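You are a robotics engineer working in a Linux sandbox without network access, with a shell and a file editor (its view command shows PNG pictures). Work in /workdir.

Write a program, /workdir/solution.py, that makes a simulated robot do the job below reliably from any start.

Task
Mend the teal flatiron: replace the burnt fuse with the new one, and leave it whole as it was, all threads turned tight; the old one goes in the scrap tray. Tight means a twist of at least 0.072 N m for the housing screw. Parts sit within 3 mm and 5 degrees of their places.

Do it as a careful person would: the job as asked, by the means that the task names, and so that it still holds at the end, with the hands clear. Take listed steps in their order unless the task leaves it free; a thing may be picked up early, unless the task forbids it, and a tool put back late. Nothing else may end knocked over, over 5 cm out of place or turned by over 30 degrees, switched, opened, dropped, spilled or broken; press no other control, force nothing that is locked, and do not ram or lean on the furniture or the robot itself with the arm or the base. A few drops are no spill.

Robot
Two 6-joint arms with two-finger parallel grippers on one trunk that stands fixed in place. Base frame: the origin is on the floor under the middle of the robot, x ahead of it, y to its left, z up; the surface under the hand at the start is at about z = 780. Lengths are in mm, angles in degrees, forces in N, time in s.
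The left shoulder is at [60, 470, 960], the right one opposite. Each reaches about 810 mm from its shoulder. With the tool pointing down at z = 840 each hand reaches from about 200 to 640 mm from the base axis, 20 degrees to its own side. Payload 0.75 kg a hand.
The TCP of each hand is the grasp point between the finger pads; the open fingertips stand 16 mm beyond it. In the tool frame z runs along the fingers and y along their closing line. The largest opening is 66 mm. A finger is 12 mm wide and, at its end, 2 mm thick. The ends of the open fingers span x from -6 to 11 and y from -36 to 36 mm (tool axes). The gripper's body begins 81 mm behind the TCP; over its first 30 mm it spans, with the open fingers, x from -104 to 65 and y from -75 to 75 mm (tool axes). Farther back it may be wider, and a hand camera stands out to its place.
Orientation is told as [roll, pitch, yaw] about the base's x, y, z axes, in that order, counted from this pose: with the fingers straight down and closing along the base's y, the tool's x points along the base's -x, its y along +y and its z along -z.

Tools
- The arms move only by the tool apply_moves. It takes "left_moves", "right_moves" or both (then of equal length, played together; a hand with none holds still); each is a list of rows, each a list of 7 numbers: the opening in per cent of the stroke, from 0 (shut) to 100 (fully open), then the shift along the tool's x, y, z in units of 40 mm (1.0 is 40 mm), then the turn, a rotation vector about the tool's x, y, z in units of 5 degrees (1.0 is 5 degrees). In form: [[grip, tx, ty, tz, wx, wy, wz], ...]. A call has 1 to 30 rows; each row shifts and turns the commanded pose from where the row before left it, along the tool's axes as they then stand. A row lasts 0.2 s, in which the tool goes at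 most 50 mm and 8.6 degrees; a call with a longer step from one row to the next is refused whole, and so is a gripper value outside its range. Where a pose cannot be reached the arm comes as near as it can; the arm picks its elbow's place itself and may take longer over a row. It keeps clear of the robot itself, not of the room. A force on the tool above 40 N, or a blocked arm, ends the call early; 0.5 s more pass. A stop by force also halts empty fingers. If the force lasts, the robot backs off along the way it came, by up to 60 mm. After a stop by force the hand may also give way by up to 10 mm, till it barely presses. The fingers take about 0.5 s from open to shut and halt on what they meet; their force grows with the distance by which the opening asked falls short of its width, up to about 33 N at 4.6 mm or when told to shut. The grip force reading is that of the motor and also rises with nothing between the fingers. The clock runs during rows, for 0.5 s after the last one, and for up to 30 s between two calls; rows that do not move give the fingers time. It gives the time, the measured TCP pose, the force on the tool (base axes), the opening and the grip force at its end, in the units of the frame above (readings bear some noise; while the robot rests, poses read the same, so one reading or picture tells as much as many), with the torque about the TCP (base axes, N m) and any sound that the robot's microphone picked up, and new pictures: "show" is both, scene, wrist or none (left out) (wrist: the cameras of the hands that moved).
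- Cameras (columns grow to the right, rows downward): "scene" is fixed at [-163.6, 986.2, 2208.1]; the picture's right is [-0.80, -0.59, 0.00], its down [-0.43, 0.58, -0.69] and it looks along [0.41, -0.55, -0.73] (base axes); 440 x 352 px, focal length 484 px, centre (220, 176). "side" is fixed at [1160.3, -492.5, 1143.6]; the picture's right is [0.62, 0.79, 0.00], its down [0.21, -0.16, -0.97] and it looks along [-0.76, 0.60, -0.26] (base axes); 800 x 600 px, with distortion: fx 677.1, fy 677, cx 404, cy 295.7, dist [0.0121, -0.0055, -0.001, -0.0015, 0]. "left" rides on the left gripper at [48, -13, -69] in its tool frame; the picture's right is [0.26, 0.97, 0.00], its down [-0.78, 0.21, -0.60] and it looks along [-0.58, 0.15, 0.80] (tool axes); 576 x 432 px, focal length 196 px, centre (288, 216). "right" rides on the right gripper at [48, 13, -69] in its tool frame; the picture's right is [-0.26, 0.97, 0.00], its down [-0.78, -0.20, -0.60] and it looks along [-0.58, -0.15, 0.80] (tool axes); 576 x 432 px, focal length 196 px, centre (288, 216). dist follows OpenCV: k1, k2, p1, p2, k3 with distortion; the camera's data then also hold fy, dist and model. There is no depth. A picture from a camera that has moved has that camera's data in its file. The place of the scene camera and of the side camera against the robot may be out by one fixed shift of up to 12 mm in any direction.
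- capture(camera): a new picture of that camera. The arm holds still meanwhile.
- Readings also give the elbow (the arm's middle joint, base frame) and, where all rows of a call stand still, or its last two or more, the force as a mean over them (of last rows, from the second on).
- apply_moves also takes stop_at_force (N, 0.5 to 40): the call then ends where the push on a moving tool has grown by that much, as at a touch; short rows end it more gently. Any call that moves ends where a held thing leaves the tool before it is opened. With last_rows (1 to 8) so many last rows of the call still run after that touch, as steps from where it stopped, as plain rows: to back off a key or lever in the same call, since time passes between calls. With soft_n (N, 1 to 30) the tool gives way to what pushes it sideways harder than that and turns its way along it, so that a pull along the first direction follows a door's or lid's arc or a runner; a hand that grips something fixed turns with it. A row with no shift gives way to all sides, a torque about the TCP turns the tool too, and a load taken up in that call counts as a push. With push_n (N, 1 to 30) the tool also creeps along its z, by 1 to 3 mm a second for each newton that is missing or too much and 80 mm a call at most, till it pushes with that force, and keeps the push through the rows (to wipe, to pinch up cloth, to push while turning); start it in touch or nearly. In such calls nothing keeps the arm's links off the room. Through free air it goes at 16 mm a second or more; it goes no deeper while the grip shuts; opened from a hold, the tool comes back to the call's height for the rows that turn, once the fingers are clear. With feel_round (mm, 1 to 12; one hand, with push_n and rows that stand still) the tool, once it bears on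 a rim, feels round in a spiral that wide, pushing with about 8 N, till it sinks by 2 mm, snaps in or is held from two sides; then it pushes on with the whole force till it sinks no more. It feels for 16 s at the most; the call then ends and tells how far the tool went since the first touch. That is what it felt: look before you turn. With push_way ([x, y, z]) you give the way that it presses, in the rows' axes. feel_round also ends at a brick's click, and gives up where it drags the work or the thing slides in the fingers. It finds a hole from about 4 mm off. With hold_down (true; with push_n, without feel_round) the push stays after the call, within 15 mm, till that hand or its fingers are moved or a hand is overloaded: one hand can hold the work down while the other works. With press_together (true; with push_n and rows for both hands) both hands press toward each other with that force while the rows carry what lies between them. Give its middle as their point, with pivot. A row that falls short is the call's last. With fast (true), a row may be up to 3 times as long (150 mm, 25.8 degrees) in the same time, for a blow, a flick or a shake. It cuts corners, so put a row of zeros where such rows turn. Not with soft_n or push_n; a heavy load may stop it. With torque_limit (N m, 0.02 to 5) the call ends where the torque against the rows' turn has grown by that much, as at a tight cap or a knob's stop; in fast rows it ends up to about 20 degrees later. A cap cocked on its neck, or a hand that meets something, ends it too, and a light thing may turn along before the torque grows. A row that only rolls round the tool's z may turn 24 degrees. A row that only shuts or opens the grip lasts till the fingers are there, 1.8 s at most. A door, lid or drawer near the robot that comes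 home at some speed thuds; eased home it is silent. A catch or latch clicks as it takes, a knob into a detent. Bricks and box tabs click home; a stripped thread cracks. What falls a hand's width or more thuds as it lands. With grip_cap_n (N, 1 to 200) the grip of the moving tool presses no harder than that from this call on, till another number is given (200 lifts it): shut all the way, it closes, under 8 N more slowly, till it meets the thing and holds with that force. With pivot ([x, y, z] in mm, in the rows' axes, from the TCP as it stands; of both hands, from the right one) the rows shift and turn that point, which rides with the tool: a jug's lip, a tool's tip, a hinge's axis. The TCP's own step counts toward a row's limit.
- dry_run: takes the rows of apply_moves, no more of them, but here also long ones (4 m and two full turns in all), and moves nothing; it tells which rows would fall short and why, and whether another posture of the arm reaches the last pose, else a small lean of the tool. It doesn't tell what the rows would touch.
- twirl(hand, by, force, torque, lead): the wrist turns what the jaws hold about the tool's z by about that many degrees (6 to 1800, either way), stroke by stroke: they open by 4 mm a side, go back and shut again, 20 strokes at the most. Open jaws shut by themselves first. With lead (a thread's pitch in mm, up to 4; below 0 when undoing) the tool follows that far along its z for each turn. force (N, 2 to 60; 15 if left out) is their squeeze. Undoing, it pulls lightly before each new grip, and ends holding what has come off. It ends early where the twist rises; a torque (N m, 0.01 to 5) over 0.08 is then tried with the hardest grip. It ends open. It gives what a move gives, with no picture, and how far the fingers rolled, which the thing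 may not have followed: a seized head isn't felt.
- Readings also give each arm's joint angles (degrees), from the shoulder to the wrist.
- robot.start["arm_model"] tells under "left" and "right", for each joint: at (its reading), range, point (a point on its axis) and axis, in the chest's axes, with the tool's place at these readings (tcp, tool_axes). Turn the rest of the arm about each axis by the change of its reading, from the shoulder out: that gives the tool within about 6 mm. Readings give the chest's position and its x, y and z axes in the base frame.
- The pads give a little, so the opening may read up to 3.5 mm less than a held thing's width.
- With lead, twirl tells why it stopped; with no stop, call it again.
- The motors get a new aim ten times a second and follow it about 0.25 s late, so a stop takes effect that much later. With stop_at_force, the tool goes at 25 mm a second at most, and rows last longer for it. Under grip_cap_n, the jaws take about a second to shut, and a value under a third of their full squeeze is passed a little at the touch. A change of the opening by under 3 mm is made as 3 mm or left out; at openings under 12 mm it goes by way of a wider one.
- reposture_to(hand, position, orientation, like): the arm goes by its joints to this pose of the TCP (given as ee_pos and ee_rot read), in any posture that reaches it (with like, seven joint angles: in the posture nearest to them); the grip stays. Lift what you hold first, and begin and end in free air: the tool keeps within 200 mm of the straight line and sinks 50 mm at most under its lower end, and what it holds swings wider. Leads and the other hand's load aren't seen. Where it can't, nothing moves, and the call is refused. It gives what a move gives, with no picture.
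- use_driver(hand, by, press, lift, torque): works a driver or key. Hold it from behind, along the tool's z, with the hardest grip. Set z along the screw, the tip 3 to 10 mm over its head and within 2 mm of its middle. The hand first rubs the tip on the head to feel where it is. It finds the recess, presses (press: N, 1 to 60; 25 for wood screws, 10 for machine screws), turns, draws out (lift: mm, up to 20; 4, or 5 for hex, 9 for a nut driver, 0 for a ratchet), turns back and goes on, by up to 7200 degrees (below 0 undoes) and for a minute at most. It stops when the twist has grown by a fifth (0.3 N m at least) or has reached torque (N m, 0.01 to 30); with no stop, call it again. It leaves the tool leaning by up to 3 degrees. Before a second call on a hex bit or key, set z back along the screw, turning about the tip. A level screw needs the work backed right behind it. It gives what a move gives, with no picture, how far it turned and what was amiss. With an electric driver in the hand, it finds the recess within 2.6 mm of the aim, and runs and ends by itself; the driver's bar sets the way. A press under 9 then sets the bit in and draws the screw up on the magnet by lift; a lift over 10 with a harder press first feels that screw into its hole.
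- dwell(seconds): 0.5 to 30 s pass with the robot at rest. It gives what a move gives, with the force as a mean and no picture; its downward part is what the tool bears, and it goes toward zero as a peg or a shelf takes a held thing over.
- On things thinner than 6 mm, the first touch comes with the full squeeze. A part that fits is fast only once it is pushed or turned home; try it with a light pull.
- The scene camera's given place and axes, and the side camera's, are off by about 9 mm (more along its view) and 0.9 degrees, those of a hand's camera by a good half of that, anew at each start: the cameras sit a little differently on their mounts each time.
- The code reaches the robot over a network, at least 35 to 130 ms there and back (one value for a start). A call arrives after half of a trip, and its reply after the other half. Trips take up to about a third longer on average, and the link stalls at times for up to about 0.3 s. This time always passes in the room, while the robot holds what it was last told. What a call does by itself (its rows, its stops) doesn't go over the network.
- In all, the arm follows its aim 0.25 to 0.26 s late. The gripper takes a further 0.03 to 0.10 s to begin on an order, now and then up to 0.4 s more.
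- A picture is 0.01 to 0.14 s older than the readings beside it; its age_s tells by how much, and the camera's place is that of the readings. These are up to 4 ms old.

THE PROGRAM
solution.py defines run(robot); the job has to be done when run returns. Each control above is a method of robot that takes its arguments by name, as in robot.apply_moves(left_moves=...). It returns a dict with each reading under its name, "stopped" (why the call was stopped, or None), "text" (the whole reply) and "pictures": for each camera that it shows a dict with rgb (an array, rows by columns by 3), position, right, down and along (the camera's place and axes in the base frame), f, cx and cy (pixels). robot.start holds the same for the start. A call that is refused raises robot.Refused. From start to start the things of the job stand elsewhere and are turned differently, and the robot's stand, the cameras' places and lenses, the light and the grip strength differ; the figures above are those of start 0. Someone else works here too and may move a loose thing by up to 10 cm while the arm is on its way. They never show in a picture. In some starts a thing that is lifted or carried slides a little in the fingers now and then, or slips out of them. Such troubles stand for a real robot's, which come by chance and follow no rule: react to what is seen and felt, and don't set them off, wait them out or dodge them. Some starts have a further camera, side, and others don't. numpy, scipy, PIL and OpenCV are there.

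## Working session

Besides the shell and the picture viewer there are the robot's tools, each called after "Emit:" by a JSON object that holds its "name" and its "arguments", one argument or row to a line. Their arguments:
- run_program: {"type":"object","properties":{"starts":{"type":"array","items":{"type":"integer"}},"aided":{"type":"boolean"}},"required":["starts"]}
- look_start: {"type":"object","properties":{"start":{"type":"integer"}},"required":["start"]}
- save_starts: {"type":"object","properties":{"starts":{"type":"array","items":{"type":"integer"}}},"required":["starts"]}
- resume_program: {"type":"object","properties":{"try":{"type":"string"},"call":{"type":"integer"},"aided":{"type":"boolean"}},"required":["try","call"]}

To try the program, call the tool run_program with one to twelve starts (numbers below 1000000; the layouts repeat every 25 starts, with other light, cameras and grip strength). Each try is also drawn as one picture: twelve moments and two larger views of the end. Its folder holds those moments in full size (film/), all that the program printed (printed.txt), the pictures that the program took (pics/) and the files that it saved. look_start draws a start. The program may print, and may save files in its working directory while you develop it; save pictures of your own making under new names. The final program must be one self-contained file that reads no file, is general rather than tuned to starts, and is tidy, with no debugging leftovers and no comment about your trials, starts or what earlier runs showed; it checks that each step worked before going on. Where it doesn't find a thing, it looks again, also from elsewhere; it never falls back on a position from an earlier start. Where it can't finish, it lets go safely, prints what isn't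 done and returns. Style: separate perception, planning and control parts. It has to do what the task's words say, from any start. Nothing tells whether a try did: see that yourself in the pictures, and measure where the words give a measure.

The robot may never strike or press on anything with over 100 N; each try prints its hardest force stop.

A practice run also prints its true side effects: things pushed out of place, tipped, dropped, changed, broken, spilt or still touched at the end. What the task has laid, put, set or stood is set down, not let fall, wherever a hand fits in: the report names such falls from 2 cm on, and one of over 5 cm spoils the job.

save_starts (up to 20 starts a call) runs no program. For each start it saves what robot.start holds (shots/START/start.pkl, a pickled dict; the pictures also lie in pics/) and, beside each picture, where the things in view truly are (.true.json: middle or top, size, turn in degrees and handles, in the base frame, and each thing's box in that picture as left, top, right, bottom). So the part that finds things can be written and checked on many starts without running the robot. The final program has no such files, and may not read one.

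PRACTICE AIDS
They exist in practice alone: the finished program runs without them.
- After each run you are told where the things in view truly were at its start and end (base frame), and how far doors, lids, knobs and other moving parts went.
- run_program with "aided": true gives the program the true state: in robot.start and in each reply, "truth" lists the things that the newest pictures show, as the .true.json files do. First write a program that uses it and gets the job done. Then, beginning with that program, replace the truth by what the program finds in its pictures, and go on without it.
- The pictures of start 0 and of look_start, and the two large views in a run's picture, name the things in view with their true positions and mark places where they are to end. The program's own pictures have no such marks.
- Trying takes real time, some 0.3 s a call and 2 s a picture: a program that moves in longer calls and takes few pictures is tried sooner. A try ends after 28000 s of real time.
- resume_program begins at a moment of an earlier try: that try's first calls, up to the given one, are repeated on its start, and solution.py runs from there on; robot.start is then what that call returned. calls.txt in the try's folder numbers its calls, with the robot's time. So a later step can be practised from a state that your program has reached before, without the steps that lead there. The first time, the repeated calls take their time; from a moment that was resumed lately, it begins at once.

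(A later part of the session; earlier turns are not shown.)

```bash
cd /workdir && cat src/c_vision.py
```

```text
EDGE_TRUST = 0.5
UNSEEN = 0.12


def tone(rgb):
    return np.log(np.asarray(rgb, np.float32) + 10)


def likeness(tones, wanted):
    """How well colours agree, from 0 to 1. Light and shade count less than hue."""
    gap = tones - wanted
    level = gap.mean(-1)
    allowed = 0.07 + 0.3 * np.linalg.norm(wanted - wanted.mean(-1, keepdims=True), axis=-1)
    hue = np.sum((gap - level[..., None]) ** 2, axis=-1) / allowed ** 2
    return 1 / (1 + hue + (level / 0.45) ** 2)


class Thing:
    """Shapes that move as one, and where they are."""

    def __init__(self, shapes, pose, name=""):
        self.shapes, self.pose, self.name = list(shapes), pose, name

    @property
    def solids(self):
        return [solid for shape in self.shapes for solid in shape.solids]

    @property
    def corners(self):
        return np.vstack([shape.corners for shape in self.shapes])

    @property
    def middle(self):
        corners = self.corners
        return (corners.min(0) + corners.max(0)) / 2

    @property
    def foot(self):
        """The height, in its own frame, of what it stands on."""
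        return self.shapes[0].corners[:, 2].min()

    @property
    def place(self):
        return apply(self.pose, self.middle)

    @property
    def size(self):
        return np.linalg.norm(np.ptp(self.corners, axis=0))

    @property
    def fewest_edges(self):
        """How many edge points have to be in view to tell it from something else."""
        return 0.4 * self.size

    @property
    def headings(self):
        """The turns at which to try it in a search: half a circle if both its ends look alike."""
        return range(0, 180 if self.shapes[0] in (NEW_FUSE, BURNT_FUSE, TRAY) else 360, 12)

    def at(self, pose):
        return Thing(self.shapes, pose)


def fingers_of(tool, gap):
    return [Thing([FINGER], tool @ np.diag([1.0, side, 1.0, 1.0]) @ frame((0, gap / 2, 0))) for side in (1, -1)]


def cast(origin, rays, things):
    """Follows unit rays to what they hit first: its distance, its colour, the light on it, the thing's index."""
    count = len(rays)
    depth, colour, light, owner = np.full(count, np.inf), np.zeros((count, 3)), np.ones(count), np.full(count, -1)
    for index, thing in enumerate(things):
        eye, ways = apply(inverse(thing.pose), origin), rays @ thing.pose[:3, :3]
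        for solid in thing.solids:
            toward = solid.middle - eye
            near = np.flatnonzero(toward @ toward - (ways @ toward) ** 2 < solid.radius ** 2)
            slope = ways[near] @ solid.planes[:, :3].T
            reach = -(solid.planes[:, :3] @ eye + solid.planes[:, 3]) / np.where(slope == 0, 1e-12, slope)
            entries = np.where(slope < 0, reach, -np.inf)
            entry = entries.max(1)
            hit = (entry > 0) & (entry < np.where(slope >= 0, reach, np.inf).min(1)) & (entry < depth[near])
            near = near[hit]
            depth[near], colour[near], owner[near] = entry[hit], solid.colour, index
            light[near] = 0.7 + 0.3 * solid.planes[entries[hit].argmax(1), :3] @ thing.pose[2, :3]
    return depth, colour, light, owner


class View:
    """What a hand's camera sees at given joint readings and opening."""

    def __init__(self, picture, calibration, q, gap):
        self.rgb = picture["rgb"]
        self.f, self.centre = picture["f"], np.array([picture["cx"], picture["cy"]])
        self.size = np.array(self.rgb.shape[1::-1])
        self.calibration, self.q, self.gap = calibration, q, gap
        self.refresh()

    def refresh(self):
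        self.camera, self.tool = self.calibration.camera(self.q), self.calibration.tool(self.q)
        self.eye = self.camera[:3, 3]
        self.fingers = fingers_of(self.tool, self.gap)

    def project(self, points, camera=None):
        camera = self.camera if camera is None else camera
        local = (points - camera[:3, 3]) @ camera[:3, :3]
        return local[..., :2] / np.maximum(local[..., 2:], 1e-3) * self.f + self.centre

    def rays(self, pixels):
        return unit(np.c_[(pixels - self.centre) / self.f, np.ones(len(pixels))]) @ self.camera[:3, :3].T

    def inside(self, pixels, margin=4):
        return ((pixels > margin) & (pixels < self.size - margin)).all(-1)

    def colours(self, pixels):
        grid = (pixels - 0.5).astype(np.float32).reshape(len(pixels), -1, 2)
        found = cv2.remap(self.rgb, grid, None, cv2.INTER_LINEAR, borderMode=cv2.BORDER_REPLICATE)
        return found.reshape(*pixels.shape[:-1], 3)

    def pixel_grid(self, step):
        return np.mgrid[step / 2:self.size[0]:step, step / 2:self.size[1]:step].reshape(2, -1).T

    def develop(self, gains):
        """Smooths the grain and applies colour gains."""
        self.rgb = cv2.GaussianBlur(self.rgb.astype(np.float32), (0, 0), 0.6) * np.float32(gains)

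    def balance(self, board, others):
        """Takes the camera's colour cast and exposure out, going by the bare board. Returns the gains."""
        pixels = self.pixel_grid(10)
        bare = cast(self.eye, self.rays(pixels), [board] + others + self.fingers)[3] == 0
        if bare.sum() >= 25:
            gains = np.array(WOOD) / np.maximum(np.median(self.colours(pixels[bare]), axis=0), 1)
            if np.ptp(np.log(gains)) < 0.45 and abs(np.log(gains.mean())) < 0.8:
                self.rgb = self.rgb * np.float32(gains)
                return gains
        return np.ones(3)


class Outline:
    """The edge points of a thing that a view should show, and where it does show them."""

    def __init__(self, view, thing, others):
        self.view = view
        eye = np.r_[apply(inverse(thing.pose), view.eye), 1]
        facing = np.vstack([shape.sides @ eye for shape in thing.shapes]) > 0
        sharp = np.concatenate([shape.sharp for shape in thing.shapes])
        crisp = np.concatenate([shape.crisp for shape in thing.shapes])
        index = np.flatnonzero(crisp & ((facing[:, 0] != facing[:, 1]) | (facing.all(1) & sharp)))
        points = np.vstack([shape.points for shape in thing.shapes])[index]
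        tangents = np.vstack([shape.tangents for shape in thing.shapes])[index]
        places = apply(thing.pose, points)
        pixels = view.project(places)
        along = view.project(apply(thing.pose, points + 0.1 * tangents)) - pixels
        normals = unit(along)[:, ::-1] * (1, -1)
        distance = np.linalg.norm(places - view.eye, axis=1)
        keep = np.flatnonzero(view.inside(pixels) & (np.linalg.norm(along, axis=1) * distance > 0.03 * view.f))
        scene = [thing] + others
        keep = keep[cast(view.eye, view.rays(pixels[keep]), scene)[0] > distance[keep] - 0.8]
        keep = keep[np.unique(np.c_[pixels[keep] // 3, np.abs(normals[keep, 0]) > 0.7], axis=0, return_index=True)[1]]
        probes = (pixels[keep, None] + normals[keep, None] * np.array([[-1.5], [1.5], [-4], [4]])).reshape(-1, 2)
        depth, colour, light, owner = cast(view.eye, view.rays(probes), scene)
        hidden = ((owner > 0) & (depth < np.repeat(distance[keep], 4) - 3)).reshape(-1, 4).any(1)
        known, wanted = (owner >= 0).reshape(-1, 4), tone(colour * light[:, None]).reshape(-1, 4, 3)
        clear = ~hidden & (np.linalg.norm(wanted[:, 0] - wanted[:, 1], axis=1) > 0.15)
        keep, known, wanted = keep[clear], known[clear], wanted[clear]
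        self.points, self.normals, self.pixels = points[keep], normals[keep], pixels[keep]
        self.known, self.wanted = known[:, :2], wanted[:, :2]
        crowded = (np.linalg.norm(wanted[:, :2] - wanted[:, 2:], axis=2) > 0.5).any(1)
        self.worth = np.where(crowded, 0.35, 1.0)
        self.weights = np.zeros(len(keep))

    def search(self, reach):
        """Looks across each edge, so many pixels either way, for a step between the colours that belong there."""
        if not len(self.points):
            return self
        steps = np.arange(-reach - 3, reach + 4)
        line = self.pixels[:, None] + self.normals[:, None] * steps[:, None]
        along = self.normals[:, None, ::-1] * (1, -1)
        profile = sum(self.view.colours(line + along * k) for k in (-1, 0, 1)) / 3
        slope = np.linalg.norm(profile[:, 2:] - profile[:, :-2], axis=2)[:, 1:-1]
        before, at, after = slope[:, :-2], slope[:, 1:-1], slope[:, 2:]
        tones = tone(profile)
        sides = tones[:, 1:-5], tones[:, 5:-1]
        change = sides[1] - sides[0]
        strength = np.linalg.norm(change, axis=2)
        score = np.minimum(strength / 0.25, 1) * (strength > 0.06) * (at >= before) * (at > after)
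        for k in (0, 1):
            fits = likeness(sides[k], self.wanted[:, None, k])
            score *= np.where(self.known[:, k, None], 0.2 + 0.8 * fits, 0.7) ** 0.7
        agreement = np.sum(unit(change) * unit(self.wanted[:, 1] - self.wanted[:, 0])[:, None], axis=2)
        score *= np.where(self.known.all(1)[:, None], np.clip(0.55 + 0.6 * agreement, 0.15, 1), 1)
        best = np.arange(len(score)), (score * np.sqrt(at) * np.exp(-(steps[3:-3] / (reach + 1)) ** 2)).argmax(1)
        fine = 0.5 * (after[best] - before[best]) / np.maximum(2 * at[best] - before[best] - after[best], 1e-3)
        self.pixels = self.pixels + self.normals * (steps[3:-3][best[1]] + np.clip(fine, -0.5, 0.5))[:, None]
        self.weights = np.minimum(score[best] / 0.35, 1) * self.worth
        return self

    def misses(self, pose, camera=None):
        """Pixels by which the edges found lie off those of the thing at a pose."""
        return np.sum((self.view.project(apply(pose, self.points), camera) - self.pixels) * self.normals, axis=1)

    def doubt(self, thing, spread):
        """How unsure the thing's pose would remain if all these edges were found."""
        covariance = robust_fit(lambda change: self.misses(moved(thing.pose, thing.middle, change)),
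                                self.worth, np.zeros(6), np.array(spread, float), 1, rounds=1)[1]
        return np.sqrt(np.diag(covariance))


def robust_fit(misses, weights, values, spread, scale, rounds=3):
    """Values, expected within their spread of zero, that make most of the misses small; and their covariance."""
    now = misses(values)
    jacobian = np.column_stack([(misses(values + step) - now) / 0.01 for step in np.diag(spread) * 0.01])
    for _ in range(rounds):
        trust = weights / (1 + (now / scale) ** 2) ** 2 * EDGE_TRUST
        system = jacobian.T @ (jacobian * trust[:, None]) + np.eye(len(values))
        values = values - spread * np.linalg.solve(system, jacobian.T @ (now * trust) + values / spread)
        now = misses(values)
    return values, np.linalg.inv(system) * np.outer(spread, spread)


def moved(pose, pivot, change):
    """A pose after a shift and a turn about a pivot, all in its own axes."""
    return pose @ frame(pivot + change[:3], turn(change[3:])) @ frame(-pivot)


class Sighting:
    """A thing's pose as fitted to its edges in some views, and how well they bear it out."""

    def __init__(self, views, thing, others, spread, reaches=(8, 5, 3, 2), pivot=None):
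        pivot = thing.middle if pivot is None else pivot
        change, self.pose = np.zeros(6), thing.pose
        for reach in reaches:
            self.outlines = [Outline(view, thing.at(self.pose), others + view.fingers).search(reach) for view in views]
            weights = np.concatenate([outline.weights for outline in self.outlines])
            change, covariance = robust_fit(lambda c: self.misses(moved(thing.pose, pivot, c)), weights, change,
                                            np.array(spread, float), 0.6 * reach)
            self.pose = moved(thing.pose, pivot, change)
        self.count = len(weights)
        worth = sum(outline.worth.sum() for outline in self.outlines)
        self.quality = float(np.sum(weights * (np.abs(self.misses(self.pose)) < 1.2)) / (worth + 4))
        self.doubt = np.sqrt(np.diag(covariance))

    def misses(self, pose):
        return np.concatenate([outline.misses(pose) for outline in self.outlines])


def patches(eye, thing, board):
    """Spots on a thing and on the board round it, as seen from a point, and their colours."""
    middle, radius = thing.place, thing.size * 0.6
    across = np.linalg.svd((middle - eye)[None])[2][1:]
    rays = unit(middle - eye + np.mgrid[-1:1:26j, -1:1:26j].reshape(2, -1).T @ across * radius)
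    depth, colour, _, owner = cast(eye, rays, [thing])
    own = owner == 0
    round_it = ndimage.binary_dilation(own.reshape(26, 26), iterations=2).ravel() & ~own & (rays[:, 2] < -0.1)
    depth[round_it], colour[round_it] = (board.pose[2, 3] - eye[2]) / rays[round_it, 2], WOOD
    used = own | round_it
    return eye + rays[used] * depth[used, None], colour[used]


def candidates(views, thing, board, screens, radius, turns, count=4):
    """The poses within a radius and a set of turns at which a thing's colours fit the views best."""
    size, middle = thing.size, thing.place
    step = np.clip(size / 20, 3, 10)
    axis = np.arange(-(radius // step), radius // step + 1) * step
    shifts = np.stack(np.meshgrid(axis, axis, [0], indexing="ij"), -1).reshape(-1, 3)
    poses = [frame(middle, turn([0, 0, angle])) @ frame(-middle) @ thing.pose for angle in turns]
    scores = np.zeros((len(poses), len(shifts)))
    for view in views:
        covered = cast(view.eye, view.rays(view.pixel_grid(4)), screens + view.fingers)[3] >= 0
        shown = np.kron(~covered.reshape(view.size // 4).T, np.ones((4, 4), bool))
        tones = tone(view.rgb)
        fits = {colour: likeness(tones, tone(np.array(colour) * 0.9)) ** 2
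                for colour in {solid.colour for solid in thing.solids} | {WOOD}}
        maps = {colour: np.float32(np.where(shown, fit / (sum(fits.values()) + 0.06), UNSEEN))
                for colour, fit in fits.items()}
        moves = np.float32(shifts @ view.camera[:3, :3])[:, None]
        for score, pose in zip(scores, poses):
            places, colours = patches(view.eye, thing.at(pose), board)
            kinds, kind, counts = np.unique(colours, axis=0, return_inverse=True, return_counts=True)
            for index, colour in enumerate(map(tuple, kinds)):
                local = np.float32(apply(inverse(view.camera), places[kind.ravel() == index])) + moves
                pixels = local[..., :2] / np.maximum(local[..., 2:], 1) * np.float32(view.f) + np.float32(view.centre)
                found = np.concatenate([cv2.remap(maps[colour], part, None, cv2.INTER_NEAREST, borderValue=UNSEEN)
                                        for part in np.array_split(pixels, len(pixels) // 30000 + 1)])
                score += np.log(found.mean(1) + 0.02) * np.sqrt(counts[index]) / np.sqrt(counts).sum()
    scores = np.exp(scores / len(views))
    found = []
    for _ in range(count):
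        k, i = np.unravel_index(scores.argmax(), scores.shape)
        if scores[k, i] > 1.5 * UNSEEN:
            found.append((scores[k, i], shifted(poses[k], shifts[i])))
        scores[np.ix_(np.abs(wrap(np.array(turns) - turns[k])) < 35,
                      np.linalg.norm(shifts - shifts[i], axis=1) < size / 4)] = -1
    return found


def find_head(view, place, reach=10.0):
    """Where, level with a place and near it, a screw's head shows as a disc on the teal deck; or None."""
    step = 0.3
    axis = np.arange(-reach - 6, reach + 6, step)
    places = place + np.stack(np.meshgrid(axis, axis, [0], indexing="ij"), -1)[:, :, 0]
    tones = tone(view.colours(view.project(places)))
    teal = np.clip((tones[..., 1:].mean(-1) - tones[..., 0]) / 0.4, 0, 1)
    shown = cast(view.eye, unit(places.reshape(-1, 3) - view.eye), view.fingers)[3].reshape(teal.shape) < 0
    shown = np.float32(ndimage.binary_erosion(shown, iterations=2))
    radius = np.hypot(*np.mgrid[-20:21, -20:21]) * step

    def mean(zone, if_hidden):
        kernel = np.float32(zone / zone.sum())
        return (cv2.filter2D(teal * shown, -1, kernel) + 0.03 * if_hidden) / (cv2.filter2D(shown, -1, kernel) + 0.03)

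    contrast = (mean((radius > 4.1) & (radius < 5.9), 0) - mean(radius < 3.9, 1))[20:-20, 20:-20]
    best = np.unravel_index(contrast.argmax(), contrast.shape)
    return places[20:-20, 20:-20][best] if contrast[best] > 0.4 else None


def calibrate(calibration, outlines, finger_outlines, things, spreads, scale):
    """Fits an arm's calibration, and the poses of some things, to edges found in its views.

    outlines holds one list of Outlines for each thing; finger_outlines holds (Outline, which finger).
    """
    count = len(calibration.SPREAD)
    views = {id(outline.view): outline.view for group in outlines for outline in group}

    def poses(values):
        return [moved(thing.pose, thing.middle, change) for thing, change in zip(things, values[count:].reshape(-1, 6))]

    def misses(values):
        cameras = {key: calibration.camera(view.q, values[:count]) for key, view in views.items()}
        mount = calibration.camera_in_tool(values[:count])
        return np.concatenate(
            [outline.misses(pose, cameras[id(outline.view)])
             for group, pose in zip(outlines, poses(values)) for outline in group]
            + [outline.misses(fingers_of(np.eye(4), outline.view.gap)[k].pose, mount) for outline, k in finger_outlines])

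    weights = np.concatenate([outline.weights * 0.3 for group in outlines for outline in group]
                             + [outline.weights * 0.3 for outline, _ in finger_outlines])
    values = robust_fit(misses, weights, np.r_[calibration.values, np.zeros(6 * len(things))],
                        np.r_[calibration.SPREAD, np.ravel(spreads)], scale)[0]
    calibration.values = values[:count]
    for thing, pose in zip(things, poses(values)):
        thing.pose = pose
    for view in views.values():
        view.refresh()


class BoardMap:
    """Which cells of the job board were last seen bare."""

    CELL = 5.0

    def __init__(self, board):
        self.board = board
        low, high = board.corners.min(0), board.corners.max(0)
        self.cells = np.moveaxis(np.mgrid[low[0] + 2:high[0]:self.CELL, low[1] + 2:high[1]:self.CELL, 0:1], 0, -1)[:, :, 0]
        self.bare = np.zeros(self.cells.shape[:2], bool)

    def update(self, view, things):
        places = apply(self.board.pose, self.cells.reshape(-1, 3))
        pixels, rays = view.project(places), unit(places - view.eye)
        seen = view.inside(pixels) & (rays[:, 2] < -0.4) & (np.linalg.norm(places - view.eye, axis=1) < 620)
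        seen[seen] = cast(view.eye, rays[seen], things + view.fingers)[3] < 0
        seen = ndimage.binary_erosion(seen.reshape(self.bare.shape), border_value=1)
        gap = tone(view.colours(pixels.reshape(*seen.shape, 2))) - tone(WOOD)
        level = gap.mean(-1)
        bare = (np.linalg.norm(gap - level[..., None], axis=-1) < 0.085) & (level > -0.5) & (level < 0.2)
        self.bare[seen & bare] = True
        self.bare[seen & ~bare & (rays[:, 2].reshape(seen.shape) < -0.75)] = False

    def covered(self, thing, margin):
        """The cells under a thing, and those within a margin of it."""
        corners = apply(inverse(self.board.pose) @ thing.pose, thing.corners)[:, :2]
        sides = ConvexHull(corners).equations
        return (self.cells[..., :2] @ sides[:, :2].T + sides[:, 2]).max(-1) < margin


class Bench:
    """What is known of the things at the bench, kept up to date from views."""

    LYING = (4, 4, 1.0, 0.4, 0.4, 3)
    CLOSE = (2, 2, 1.0, 0.4, 0.4, 1.5)
    UNSURE = (8, 8, 10, 4, 4, 6)

    def __init__(self, iron):
        self.iron = iron
        self.board = Thing([BOARD], iron.pose)
        self.map = BoardMap(self.board)
        self.loose, self.hands = [], []

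    def others(self, *left_out):
        return [thing for thing in [self.iron] + self.loose + self.hands if thing not in left_out]

    def laid(self, thing, place, yaw, on=None):
        """The pose of a thing that stands on the board, or at a height, with its middle over a place."""
        height = self.board.pose[2, 3] if on is None else on
        return frame((place[0], place[1], height), turn([0, 0, yaw])) @ frame(-np.r_[thing.middle[:2], thing.foot])

    def ground(self, thing):
        """The height of what a thing stands on: the board, or the floor of the tray."""
        in_tray = any(TRAY in other.shapes and np.linalg.norm(other.place - thing.place) < 40
                      for other in self.others(thing))
        return self.board.pose[2, 3] + TRAY_FLOOR * in_tray

    def sighting(self, thing, views, spread, pose=None, **options):
        return Sighting(views, thing if pose is None else thing.at(pose), self.others(thing) + [self.board],
                        spread, **options)

    def confirm(self, thing, views, spread=LYING):
        """Corrects a thing's pose if the views show it about where it was."""
        level = self.laid(thing, thing.place, heading(thing.pose), self.ground(thing))
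        seen = self.sighting(thing, views, spread, level)
        if seen.quality < 0.5:
            return False
        thing.pose = seen.pose
        return True

    def seek(self, thing, views, radius, turns=range(0, 360, 12), spread=LYING, screens=()):
        """Searches the views for a thing that may have been shifted and turned."""
        best, best_pose = 0, None
        for score, pose in candidates(views, thing, self.board, list(screens), radius, turns):
            pose = self.sighting(thing, views, np.multiply(spread, (2, 2, 1, 1, 1, 3)), pose).pose
            seen = self.sighting(thing, views, spread, pose, reaches=(4, 2, 2))
            if seen.quality > 0.55 and seen.count >= thing.fewest_edges and seen.quality + score > best:
                best, best_pose = seen.quality + score, seen.pose
        if best_pose is not None:
            thing.pose = best_pose
        return best_pose is not None
```

```bash
cd /workdir && cat src/d_plan.py src/e_arm.py
```

```text
PAD_X, TIP_Z = 3.4, 16.7
TIP_CORNERS = box((-1.5, 8.4), (0,), (TIP_Z,))
FARTHEST = 596.0

# Where the pads go on a part: the point between them, how far past the TCP that lies, the headings
# that the tool's x may take, the width read when it is held and the opening to come with.
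Hold = namedtuple("Hold", "touch depth headings width opening")
Grip = namedtuple("Grip", "arm pose hold lean rotation helper", defaults=[None])
Move = namedtuple("Move", "grip pose")
Stance = namedtuple("Stance", "arm end lean toward swing")


class Part(Thing):
    """A part of the iron, and how it is handled.

    way_out: the shifts by which it leaves its seat. mouth: the height over the seat at which it first
    meets its guides. snap: the push that takes it home. turns: the turns at which it fits. anchors: spots
    at which the other hand may hold the iron down while the part is pulled out.
    """

    def __init__(self, name, shapes, holds, way_out, mouth, snap=0, turns=(0,), anchors=()):
        super().__init__(shapes, np.eye(4), name)
        self.holds, self.way_out = holds, np.array(way_out, float)
        self.mouth, self.snap, self.turns, self.anchors = mouth, snap, turns, anchors

    def seats(self, iron_pose):
        return [moved(iron_pose, self.middle, np.array([0, 0, 0, 0, 0, angle])) for angle in self.turns]


def iron_parts():
    fuse_holds = [Hold((FUSE_X, 0, 20.5), 13, (0, 180), 35.0, 48), Hold((FUSE_X, 0, 20.5), 13, (90, -90), 11.5, 27)]
    handle = [(x, 0, HANDLE_TOP) for x in (-65, -45, -25, -5)]
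    parts = [
        Part("heel rest", [HEEL], [Hold((np.mean(HEEL_FACES), 0, 96), 2, (90, -90), 13.5, 27)],
             [(0, 0, 25), (-12, 0, 40), (-20, 0, 66)], 20, snap=21, anchors=handle),
        Part("housing", [HOUSING], [Hold((-17, 0, 123), 0, (0, 180), 29.5, 46)], [(0, 0, 54)], 42),
        Part("tank", [TANK], [Hold((-18, side * 32, 51.5), 10.5, (0, 180), 32.5, 45) for side in (1, -1)],
             [(0, 0, 40)], 15),
        Part("skirt", [SKIRT], [Hold((-18, 0, 38.5), 10.5, (0, 180), 27.3, 42)], [(0, 0, 62)], 32),
        Part("burnt fuse", [BURNT_FUSE], fuse_holds, [(0, 0, 30)], 3, turns=(0, 180)),
        Part("new fuse", [NEW_FUSE], fuse_holds, [(0, 0, 30)], 3, snap=17, turns=(0, 180)),
        Part("needle", [NEEDLE], [Hold((NEEDLE_X, 0, 74), 10, (0, 30, -30), 21.5, 36)], [(0, 0, 25)], 3, snap=16,
             anchors=handle)]
    return {part.name: part for part in parts}


def aimed(point, distance, lean, toward, roll=0.0):
    """The tool pointing at a point from a distance; it leans toward a heading, which its x takes too."""
    rotation = turn([0, 0, toward + 180]) @ TOOL_DOWN @ turn([0, -lean, 0]) @ turn([0, 0, roll])
    return frame(point, rotation) @ frame((0, 0, -distance))


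def touching(tool, point):
    """The tool, turned as it is, with the lowest corner of its shut fingertips on a point."""
    tips = apply(tool, TIP_CORNERS)
    return shifted(tool, point - tips[tips[:, 2].argmin()])


def hand_of(tool, gap):
    return fingers_of(tool, gap) + [Thing([PALM], tool)]


def clearance(movers, obstacles, enough=40.0):
    """The least distance between two sets of things, below zero where they overlap."""
    least = enough
    for mover, obstacle in itertools.product(movers, obstacles):
        for one, other in ((mover, obstacle), (obstacle, mover)):
            points = apply(inverse(other.pose) @ one.pose, np.vstack([shape.skin for shape in one.shapes]))
            for shape in other.shapes:
                close = points[((points > shape.low - enough) & (points < shape.high + enough)).all(1)]
                for solid in shape.solids if len(close) else ():
                    least = min(least, (close @ solid.planes[:, :3].T + solid.planes[:, 3]).max(1).min())
    return least


def reachable(arm, pose, farthest=FARTHEST):
    if not 230 < arm.calibration.stretch(pose) <= farthest:
        return False
    q = arm.calibration.joints(pose)
    return bool((q > arm.chain.low + 7).all() and (q < arm.chain.high - 7).all() and q[4] > 12)


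def within_reach(arm, pose):
    """A pose drawn toward the shoulder as far as the arm needs."""
    inward = unit((arm.chain.shoulder - pose[:3, 3]) * (1, 1, 0))
    for _ in range(100):
        if arm.calibration.stretch(pose) <= FARTHEST:
            break
        pose = shifted(pose, 4 * inward)
    return pose


def bearing(arm, point):
    """The heading from a point to the arm's shoulder."""
    way = arm.chain.shoulder - point
    return np.degrees(np.arctan2(way[1], way[0]))


def rest_pose(arm):
    return aimed(arm.chain.shoulder * (1, 1.05, 1) + (250, 0, 120), 0, 0, 180)


def stance_pose(stance, iron_pose, height, roll):
    """The tool with its fingertips a height over the deck, round a screw's head.

    The head lies next to the axis of the roll, or the strokes would drag the iron. The tool leans so that
    the corner of the fingertips at that axis is the low one.
    """
    tool = aimed((0, 0, 0), 0, stance.lean, stance.toward, 180)
    spot = apply(tool, (1.0, 0, TIP_Z - 1.5))
    shift = SCREWS[stance.end] - spot[0], -spot[1], DECK + height - apply(tool, TIP_CORNERS)[:, 2].min()
    return iron_pose @ shifted(tool, shift) @ frame(rotation=turn([0, 0, roll]))


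class Planner:
    """Chooses arms, grips, places and ways from what is known of the bench."""

    LEANS = (0, 8, 14, 20, 26, 32, -10, -20, 38, 45)
    STANCES = (16, 18, 20, 23, 26, 29, 32, 35, 38, 41, 44)
    LIFT = np.array([[0.0, 0.0, 50.0]])

    def __init__(self, bench, arms):
        self.bench, self.arms = bench, arms

    def obstacles(self, *left_out):
        return self.bench.others(*left_out) + [Thing([BACKDROP], self.bench.board.pose)]

    def overhead(self, *left_out):
        """What a travelling hand keeps clear of."""
        return self.obstacles(*left_out) + [Thing([ODDS_AND_ENDS], self.bench.board.pose)]

    def nearest_first(self, point):
        return sorted(self.arms, key=lambda arm: np.linalg.norm(point - arm.chain.shoulder))

    # Ways and viewpoints

    def route(self, arm, goal, held=None, grip_pose=None):
        """Joint angles along a clear way to a pose, or None."""
        obstacles, start = self.overhead(held), arm.pose
        obstacles += [Thing([OTHER_HAND], other.pose) for other in self.arms if other is not arm]

        def room(q):
            tool = arm.calibration.tool(q)
            load = [held.at(tool @ inverse(grip_pose))] if held else []
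            free = clearance(hand_of(tool, max(arm.gap, arm.opening)) + load, obstacles, 22 + arm.doubt)
            return free - arm.doubt, tool[:3, 3]

        def straight(a, b):
            count = int(np.linalg.norm(offset(a, b)) / 22) + 1
            return [arm.calibration.joints(blend(a, b, (k + 1) / count)) for k in range(count)]

        def swung(a, b):
            first, last = arm.calibration.joints(a), arm.calibration.joints(b)
            count = int(max(np.abs(last - first).max() / 7, np.abs(last - first)[:3].max() / 3)) + 1
            return list(np.linspace(first, last, count + 1)[1:])

        ends = [room(arm.q), room(arm.calibration.joints(goal))]
        levels = [0, *(max(start[2, 3], goal[2, 3]) + np.array([0, 25, 50, 80, 120, 170]))]
        for (widening, most), inward, level in itertools.product(((0.15, 20), (0, 20), (0, 5)), (0, 60, 130), levels):
            over = [within_reach(arm, raised(pose, level - pose[2, 3])) if level else pose for pose in (start, goal)]
            middle = arm.calibration.tool(np.mean([arm.calibration.joints(pose) for pose in over], axis=0))
            middle = shifted(middle, inward * unit((arm.chain.shoulder - middle[:3, 3]) * (1, 1, 0)))
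            path = (straight(start, over[0]) + swung(over[0], middle) + swung(middle, over[1]) + straight(over[1], goal))
            if all(free >= min([most] + [end - 1.5 + widening * np.linalg.norm(place - at) for end, at in ends])
                   for free, place in map(room, path)):
                return path
        return None

    def overview(self, arm, point, distances=(240, 180, 300), turned=0):
        """A pose from which the arm's camera sees the surroundings of a point, or None."""
        for lean, distance in itertools.product((0, 15, 30, 45), distances):
            pose = aimed(point, distance, lean, bearing(arm, point) + turned)
            if reachable(arm, pose, 585) and clearance(hand_of(pose, 66), self.overhead()) > 30:
                return pose
        return None

    def shown(self, arm, thing, pose, opening):
        """The outline of a thing as the arm's camera would see it from a pose."""
        view = View(arm.picture, arm.calibration, arm.calibration.joints(pose), opening)
        return Outline(view, thing, self.bench.others(thing) + [self.bench.board] + view.fingers)

    def close_ups(self, thing, at_work):
        """Arms and poses for a close look at a thing, those that show most of it first."""
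        options = []
        for arm, turned in itertools.product(self.arms, (0, 70, -70)):
            pose = self.overview(arm, thing.place, (70 + thing.size / 2, 170, 240), turned)
            if pose is not None:
                worth = self.shown(arm, thing, pose, arm.STROKE).worth.sum()
                options.append((worth * (1.5 if arm in at_work else 1), arm, pose))
        return [option[1:] for option in sorted(options, key=lambda option: -option[0])]

    def lookouts(self, wanted, radius, at_work):
        """Overviews, each the one that shows most of the board's cells that are still wanted, with its aim."""
        board, options = self.bench.board, []
        places = apply(board.pose, self.bench.map.cells[::4, ::4].reshape(-1, 3))
        for x, y, turned, arm in itertools.product(range(-330, 331, 110), (-150, -50, 50), (0, 70, -70), self.arms):
            point = apply(board.pose, (x, y, 0))
            pose = self.overview(arm, point, turned=turned)
            if pose is not None:
                view = View(arm.picture, arm.calibration, arm.calibration.joints(pose), arm.STROKE)
                rays = unit(places - view.eye)
                shown = view.inside(view.project(places), 25) & (np.abs(places - point) < radius - 15).all(1)
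                shown &= cast(view.eye, rays, self.bench.others() + view.fingers)[3] < 0
                options.append((arm, pose, point, shown * rays[:, 2] ** 2))
        weights = wanted(places)
        while options:
            gains = [shown @ weights * (1.5 if arm in at_work else 1) for arm, _, _, shown in options]
            arm, pose, point, shown = options.pop(int(np.argmax(gains)))
            weights = weights * (1 - 0.95 * np.sqrt(shown))
            yield arm, pose, point

    def vantage(self, arm, thing, tool, opening):
        """Of some poses over a working pose, the one whose picture will tell a thing's place best."""
        best = None
        for rise in (45, 80, 120, 170):
            pose = within_reach(arm, raised(tool, rise))
            if reachable(arm, pose) and clearance(hand_of(pose, opening), self.obstacles()) > 4:
                outline = self.shown(arm, thing, pose, opening)
                doubt = outline.doubt(thing, Bench.LYING)
                cost = doubt[0] + doubt[1] + np.radians(doubt[5]) * thing.size / 3 + 0.002 * rise
                cost += len(outline.points) < thing.fewest_edges
                if best is None or cost < best[0]:
                    best = cost, pose

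    def calibration_poses(self, arm, count):
        """Views of the iron that between them tell the most of the arm's errors, in a short round."""
        calibration, options = arm.calibration, []
        steps = np.diag(calibration.SPREAD) * 0.01
        for x, distance, lean, aside, roll in itertools.product((-70, 50), (150, 240), (0, 20, 38), (-50, 0, 50),
                                                                (-85, 0, 85)):
            point = apply(self.bench.iron.pose, (x, 0, 55))
            pose = aimed(point, distance, lean, bearing(arm, point) + aside, roll)
            if reachable(arm, pose, 585) and clearance(hand_of(pose, 66), self.overhead(), 45) >= 45:
                q = calibration.joints(pose)
                change = [offset(calibration.camera(q), calibration.camera(q, calibration.values + s)) for s in steps]
                options.append((pose, q, np.transpose(change) / 0.01 / np.array([[1.0]] * 3 + [[0.3]] * 3)))
        covariance, chosen = np.eye(len(steps)), []
        while options and len(chosen) < count:
            gains = [np.linalg.slogdet(np.eye(6) + change @ covariance @ change.T)[1] for _, _, change in options]
            chosen.append(options.pop(int(np.argmax(gains))))
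            covariance = np.linalg.inv(np.linalg.inv(covariance) + chosen[-1][2].T @ chosen[-1][2])
        poses, q = [], arm.q
        while chosen:
            pose, q, _ = chosen.pop(int(np.argmin([np.abs(option[1] - q).max() for option in chosen])))
            poses.append(pose)
        return poses

    # Grips

    def can_hold(self, grip, part, pose, way, obstacles):
        """Whether the arm can hold a part by a grip where it lies, and along the shifts of a way."""
        tool = pose @ grip.pose
        if not all(reachable(grip.arm, shifted(tool, shift)) for shift in list(way[::-1]) + [np.zeros(3)]):
            return False
        *fingers, palm = hand_of(tool, grip.hold.opening)
        return (clearance(fingers, obstacles, 5) > -1 and clearance([palm], obstacles + [part.at(pose)], 10) > 5
                and self.over_board(tool))

    def over_board(self, tool):
        """Whether the hand's body stays above whatever may lie on the board."""
        return apply(tool, PALM.corners)[:, 2].min() > self.bench.board.pose[2, 3] + 30

    def way_out(self, part):
        return part.way_out @ self.bench.iron.pose[:3, :3].T

    def grips(self, part, pose, way, obstacles):
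        """The grips that serve for a part at a pose, the most upright first."""
        arms = self.nearest_first(apply(pose, part.middle))
        for hold, lean, arm in itertools.product(part.holds, self.LEANS, arms):
            for toward in hold.headings:
                tool = aimed(hold.touch, hold.depth, lean, toward) @ frame((-PAD_X, 0, 0))
                grip = Grip(arm, tool, hold, lean, tool[:3, :3])
                if self.can_hold(grip, part, pose, way, obstacles):
                    yield grip

    def without(self, part):
        """The obstacles to handling a part: all but itself and what sits on it in the iron."""
        iron, shapes = self.bench.iron, self.bench.iron.shapes
        below = shapes[:shapes.index(part.shapes[0])] if part.shapes[0] in shapes else shapes
        return [Thing(below, iron.pose)] + self.obstacles(iron, part)

    def first_grips(self, part):
        """The grips by which a part can be taken from where it is now."""
        seated = part not in self.bench.loose
        pose, way = (self.bench.iron.pose, self.way_out(part)) if seated else (part.pose, self.LIFT)
< truncated lines 289-317 >
...], 12) > 10 for thing in busy)), None)
            if tool is None:
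                rest.append(grip)
            else:
                yield grip._replace(helper=(helper, inverse(self.bench.iron.pose) @ tool))
        yield from rest

    def stance(self, end):
        """How to stand over a screw: as upright as reach and the handle allow, with the widest swing."""
        iron = self.bench.iron
        outward = 0 if end == "nose" else 180
        obstacles = self.obstacles(iron) + [Thing([HANDLE, NEEDLE], iron.pose)]
        options = itertools.product(self.STANCES, (22.5, 18, 14),
                                    (0, 12, -12, 22, -22, 32, -32, 40, -40, 50, -50))
        for lean, swing, aside in sorted(options, key=lambda o: o[0] - 0.9 * o[1] + 0.05 * abs(o[2])):
            for arm in self.nearest_first(apply(iron.pose, (SCREWS[end], 0, 0))):
                stance = Stance(arm, end, lean, outward + aside, min(swing, 30 - 0.4 * lean))
                poses = [stance_pose(stance, iron.pose, 0, side * stance.swing) for side in (1, -1, 0)]
                if all(reachable(arm, raised(pose, 15), 590) and clearance(hand_of(pose, 14), obstacles, 10) > 4.3
                       for pose in poses):
                    return stance
        return None

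    # Places

    def spots(self, part, taken, margin=11):
        """Poses at which a part can stand on the bare board, the snuggest first."""
        chart = self.bench.map
        free = chart.bare.copy()
        for thing in taken:
            free &= ~chart.covered(thing, 3)
        centre = np.array(free.shape) // 2
        origin = apply(self.bench.board.pose, chart.cells[tuple(centre)])
        found, overhang = [], max(0.2 * (part.size - 225), -15)
        for yaw in heading(self.bench.board.pose) + np.arange(0, 360, 30):
            thing = part.at(self.bench.laid(part, origin, yaw))

            def count(cells, width, beyond):
                stamp = chart.covered(thing, width).astype(np.float32)
                padded = np.pad(cells.astype(np.float32), np.c_[centre, free.shape - centre - 1], constant_values=beyond)
                return cv2.matchTemplate(padded, stamp, cv2.TM_CCORR)

            fits = (count(~free, margin, 0) < 0.5) & (count(free & False, -overhang, 1) < 0.5)
            room = count(free, 50, 0)
            found += [(room[i, j], yaw, apply(self.bench.board.pose, chart.cells[i, j]))
                      for i, j in 2 * np.argwhere(fits[::2, ::2])]
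        return [self.bench.laid(part, place, yaw) for _, yaw, place in sorted(found, key=lambda spot: spot[0])]

    def parking(self, parts, later=()):
        """A grip and a spot for the first of some parts, such that the others find room too; or None."""
        jobs = [(part, list(itertools.islice(self.steadied_first(part, self.first_grips(part)), 8))) for part in parts]
        hands = [thing for part in list(parts) + list(later) for grip in self.first_grips(part)[:1]
                 for thing in hand_of((part if part in self.bench.loose else self.bench.iron).pose @ grip.pose, 50)]
        order = sorted(range(len(jobs)), key=lambda k: -jobs[k][0].size)
        budget = [60]

        def arrange(moves, parked, used):
            if len(moves) == len(jobs):
                return moves
            part, grips = jobs[order[len(moves)]]
            budget[0] -= 1
            spots = self.spots(part, self.bench.others(part) + parked)
            obstacles = self.obstacles(part) + parked
            for grip in grips:
                tried = []
                for pose in spots:
                    if budget[0] < 0 or len(tried) == 3:
                        break
                    if (all(np.linalg.norm(offset(pose, other)) > 45 for other in tried)
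                            and self.can_hold(grip, part, pose, self.LIFT, obstacles)
                            and clearance(used, [part.at(pose)], 20) > 12):
                        tried.append(pose)
                        plan = arrange(moves + [Move(grip, pose)], parked + [part.at(pose)],
                                       used + hand_of(pose @ grip.pose, 50))
                        if plan:
                            return plan
            return None

        plan = arrange([], [], hands)
        if plan is None and len(parts) > 1:
            return self.parking(parts[:-1], later)
        return plan and plan[order.index(0)]

    def carry(self, part, goals, way):
        """The move that takes a part to one of some goals, or else to where another grip can take it on."""
        obstacles, grips = self.without(part), self.first_grips(part)
        for grip, goal in itertools.product(grips, goals):
            if self.can_hold(grip, part, goal, way, obstacles):
                return Move(grip, goal), True
        onward = sorted((grip for goal in goals[::max(len(goals) // 4, 1)]
                         for grip in self.grips(part, goal, way, obstacles)),
                        key=self.awkwardness)
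        obstacles = self.obstacles(part)
        for margin, most in ((22, 2), (22, 6), (12, 6), (10, 40)):
            for pose in self.spots(part, self.bench.others(part), margin)[::-1]:
                if any(self.can_hold(grip, part, pose, self.LIFT, obstacles) for grip in onward[:most]):
                    for grip in grips[:most]:
                        if self.can_hold(grip, part, pose, self.LIFT, obstacles):
                            return Move(grip, pose), False
        return None, False


class Mishap(Exception):
    """A step did not work out. It may at another try, after a new look."""


class Caught(Mishap):
    """A part does not come out of the iron."""


class Stuck(Exception):
    """The job cannot go on."""


class Arm:
    """One arm, moved in true poses, with the joints' friction made up for."""

    LEADS = np.array([[0.12, -0.2, 0.1, 0.1, 0.25, 0.15], [-0.14, -0.4, -0.7, -0.15, -0.4, -0.2]])
    JUMP = np.array([0.04, 0.1, 0.15, 0.12, 0.12, 0.15])
    MOST_PULL = np.array([1.2, 3.0, 2.5, 1.5, 2.2, 2.2])
    SHOULDER_LOAD = -2.1
    STRAIGHTEST = 4.0
    STROKE = 66.0

    def __init__(self, robot, side):
        self.robot, self.side = robot, side
        start = robot.start
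        self.chain = Chain(start["arm_model"][side], np.array(start["chest position"]).round())
        self.sounds = ""
        self.take(start)
        self.picture = start["pictures"][side]
        axes = np.array([self.picture["right"], self.picture["down"], self.picture["along"]]).T
        camera = frame(self.picture["position"], Rotation.from_matrix(axes).as_matrix())
        self.calibration = Calibration(self.chain, inverse(self.read_pose) @ camera)
        self.doubt = 25.0
        self.gains = np.ones(3)
        self.command = self.q.copy()
        self.opening = min(self.gap, self.STROKE)

    def take(self, reply):
        """Keeps the readings of a reply."""
        self.reply = reply
        self.read_pose = pose_of_reading(reply[self.side + "_ee_pos"], reply[self.side + "_ee_rot"])
        q = self.chain.joints_of(reply[self.side + "_joint angles"])
        pose, jacobian = self.chain.forward(q, True)
        weights = np.array([0.4, 0.4, 0.4, 1, 1, 1])
        system = np.vstack([jacobian * weights[:, None], np.eye(6)])
        self.q = q + np.linalg.lstsq(system, np.r_[offset(pose, self.read_pose) * weights, np.zeros(6)], rcond=None)[0]
        self.force = np.array(reply.get(self.side + "_mean force", reply[self.side + "_force"]))
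        self.gap = reply[self.side + "_finger_gap"]
        self.sounds += "".join(line for line in reply["text"].splitlines() if "heard" in line)

    @property
    def pose(self):
        return self.calibration.tool(self.q)

    @property
    def popped(self):
        """Whether the last catch that was heard let go."""
        return "pop" in self.sounds.rpartition("snap")[2]

    def view(self):
        self.picture = self.robot.capture(camera=self.side)["pictures"][self.side]
        view = View(self.picture, self.calibration, self.q.copy(), self.gap)
        view.develop(self.gains)
        return view

    def lead(self, q, direction):
        """How far each command has to run ahead of its joint to move it in the given direction."""
        lead = np.where(direction > 0, self.LEADS[0], self.LEADS[1])
        if direction[1] < 0:
            lead[1] += self.SHOULDER_LOAD * np.hypot(*(self.chain.forward(q)[:2, 3] - self.chain.shoulder[:2])) / 500
        return lead

    @property
    def idle(self):
        """The command at which friction holds every joint still."""
        return self.q + (self.lead(self.q, -np.ones(6)) + self.LEADS[0]) / 2

    def resync(self):
        """Makes the robot's commanded pose the one kept here, with no joint pulling."""
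        command = self.idle
        pose = self.chain.forward(command)
        angles = Rotation.from_matrix(pose[:3, :3] @ TOOL_DOWN).as_euler("xyz", degrees=True)
        with contextlib.suppress(self.robot.Refused):
            self.take(self.robot.reposture_to(hand=self.side, position=pose[:3, 3].tolist(),
                                              orientation=angles.tolist(), like=self.reply[self.side + "_joint angles"]))
            self.command = command

    def send(self, rows, **options):
        """Sends rows of opening (mm), shift (mm) and turn (degrees). Returns why the robot stopped early, or None."""
        rows = (np.array(rows, float) / np.r_[self.STROKE / 100, 40, 40, 40, 5, 5, 5]).round(7).tolist()
        for first in range(0, len(rows), 30):
            self.take(self.robot.apply_moves(**{self.side + "_moves": rows[first:first + 30]}, **options))
            if self.reply["stopped"]:
                self.command = self.q.copy()
                return self.reply["stopped"]
        return None

    def play(self, commands, rest=1, **options):
        """Sends joint commands, one a row, and some rows at rest."""
        poses = [self.chain.forward(self.command)]
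        for command in commands:
            self.command = np.clip(command, self.chain.low + 1, self.chain.high - 1)
            self.command[2] = max(command[2], self.chain.crank + self.STRAIGHTEST)
            last, pose = poses[-1], self.chain.forward(self.command)
            gap = offset(last, pose)
            pieces = int(max(np.linalg.norm(gap[:3]) / 48, np.linalg.norm(gap[3:]) / 8.4)) + 1
            poses += [blend(last, pose, (i + 1) / pieces) for i in range(pieces)]
        steps = [inverse(a) @ b for a, b in zip(poses, poses[1:])] + [np.eye(4)] * rest
        return self.send([np.r_[self.opening, step[:3, 3], turn_of(step)] for step in steps], **options)

    def follow(self, path):
        """Moves through joint angles, one set a row."""
        commands, lead, turned_at = [], self.command - self.q, self.q.copy()
        for q in path:
            moving = np.abs(q - turned_at) > 0.06
            lead = np.where(moving, self.lead(q, q - turned_at), lead)
            turned_at = np.where(moving, q, turned_at)
            commands.append(q + lead)
        return self.play(commands)

    def line(self, target, step=20.0):
        """Moves straight to a pose, by so many mm a row."""
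        start = self.pose
        gap = offset(start, target)
        count = int(max(np.linalg.norm(gap[:3]) / step, np.linalg.norm(gap[3:]) / 7.0)) + 1
        return self.follow([self.calibration.joints(blend(start, target, (i + 1) / count)) for i in range(count)])

    def nudge(self, target, tolerance=(0.5, 0.5, 1.0)):
        """One correction toward a pose, by those joints that help more than their stick-slip harms."""
        scale = 1 / np.r_[tolerance, 0.9, 0.9, 0.6]
        error = offset(self.pose, target) * scale
        jacobian = self.chain.forward(self.q, True)[1] * scale[:, None]
        best = None
        for used in itertools.product((True, False), repeat=6):
            used = np.array(used)
            change = np.zeros(6)
            change[used] = np.linalg.lstsq(jacobian[:, used], error, rcond=None)[0]
            cost = np.sum((jacobian @ change - error) ** 2) + np.sum((jacobian[:, used] * self.JUMP[used]) ** 2) * 0.5
            if used.any() and (best is None or cost < best[0]):
                best = cost, change, used
        _, change, used = best
        wanted = self.q + change + self.lead(self.q, change) - np.sign(change) * self.JUMP
        further = self.command + change * 0.8
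        command = np.where(change > 0, np.maximum(wanted, further), np.minimum(wanted, further))
        command = np.where(used, command, self.command)
        return self.play([np.clip(command, self.idle - self.MOST_PULL, self.idle + self.MOST_PULL)])

    def settle(self, target, tolerance=(0.5, 0.5, 1.5), tries=6):
        """Corrects the pose until the readings show it within the tolerance (mm along x, y, z)."""
        for _ in range(tries):
            if (np.abs(offset(self.pose, target)) < np.r_[tolerance, 0.9, 0.9, 0.6]).all() or self.force[2] > 12:
                break
            self.nudge(target, tolerance)

    def roll(self, angle, **options):
        return self.play([self.command + (0, 0, 0, 0, 0, angle)], **options)

    def sink(self, target, beyond=0.0, step=3.0, bearing=5.0, free=None):
        """Goes down to a pose, or beyond it, in short steps and well centred, until the hand bears on something.

        Returns the height over the pose at which it ends, and whether it bears.
        """
        forces, height = [], np.inf
        for _ in range(60):
            before, height = height, self.pose[2, 3] - target[2, 3]
            if free is not None and height < 3 and self.force[2] > free + bearing:
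                return height, True
            if height + beyond < (0.7 if before - height > 0.15 else 1.6):
                break
            stopped = self.nudge(raised(target, max(height - step, -beyond)))
            forces.append(self.force[2])
            if stopped or forces[-1] > (min(np.median(forces[:3]), 2.0) if free is None else free + 2) + bearing:
                return self.pose[2, 3] - target[2, 3], True
        return self.pose[2, 3] - target[2, 3], False

    def grip(self, opening, rest=2):
        self.opening = opening
        return self.play([], rest)

    def press(self, force):
        """Pushes straight down for a moment. The command is not known after that, until a resync."""
        self.send([np.r_[self.opening, np.zeros(6)]] * 8, push_n=force, push_way=(-self.pose[2, :3]).tolist())
        self.command = self.q.copy()

    def strokes(self, count, angle, opening, **options):
        """Opens, rolls back, shuts and rolls on by an angle, so many times; ends shut."""
        def rows(grip, roll):
            pieces = max(2, int(np.ceil(abs(roll) / 23)))
            return [[grip, 0, 0, 0, 0, 0, share] for share in [0] + [roll / pieces] * pieces + [0]]
        self.opening = 0.0
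        return self.send((rows(opening, -angle) + rows(0, angle)) * count, **options)
```

```bash
cd /workdir && sed -n 280,325p src/d_plan.py
```

```text
        """The obstacles to handling a part: all but itself and what sits on it in the iron."""
        iron, shapes = self.bench.iron, self.bench.iron.shapes
        below = shapes[:shapes.index(part.shapes[0])] if part.shapes[0] in shapes else shapes
        return [Thing(below, iron.pose)] + self.obstacles(iron, part)

    def first_grips(self, part):
        """The grips by which a part can be taken from where it is now."""
        seated = part not in self.bench.loose
        pose, way = (self.bench.iron.pose, self.way_out(part)) if seated else (part.pose, self.LIFT)
        return sorted(self.grips(part, pose, way, self.without(part)), key=self.awkwardness)

    def awkwardness(self, grip):
        return self.LEANS.index(grip.lean) + 2.5 * (grip.hold.width < 12)

    def steadying_poses(self, part, arm):
        """Poses in which an arm can hold the iron down next to a part, the best first."""
        options, obstacles = [], self.without(part)
        for spot, lean, aside, roll in itertools.product(part.anchors, (25, 38, 50, 62), (0, 35, -35), (0, 90, -90, 180)):
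            point = apply(self.bench.iron.pose, spot)
            tool = touching(aimed(point, 0, lean, bearing(arm, point) + aside, roll), point)
            if (reachable(arm, tool, 588) and reachable(arm, raised(tool, 45)) and self.over_board(tool)
                    and clearance(hand_of(raised(tool, 8), 0), obstacles, 10) > 7
                    and clearance([Thing([PALM], tool)], obstacles, 20) > 15):
                options.append((lean + 0.2 * abs(aside) + 0.05 * abs(roll) + 0.5 * abs(spot[0] - part.middle[0]), tool))
        return [tool for _, tool in sorted(options, key=lambda option: option[0])]

    def steadied_first(self, part, grips):
        """Those grips first that leave room for the other hand to hold the iron down, each with its pose for that."""
        poses, rest = {}, []
        for grip in grips:
            helper = next(arm for arm in self.arms if arm is not grip.arm)
            if helper not in poses:
                poses[helper] = [] if part in self.bench.loose else self.steadying_poses(part, helper)
            busy = [Thing([PALM], shifted(self.bench.iron.pose @ grip.pose, shift))
                    for shift in [(0, 0, 0), (0, 0, 80), self.way_out(part)[-1]]]
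            busy += fingers_of(self.bench.iron.pose @ grip.pose, grip.hold.opening)
            tool = next((tool for tool in poses[helper]
                         if all(clearance([Thing([OTHER_HAND], tool)], [thing], 12) > 10 for thing in busy)), None)
            if tool is None:
                rest.append(grip)
            else:
                yield grip._replace(helper=(helper, inverse(self.bench.iron.pose) @ tool))
        yield from rest

    def stance(self, end):
        """How to stand over a screw: as upright as reach and the handle allow, with the widest swing."""
```

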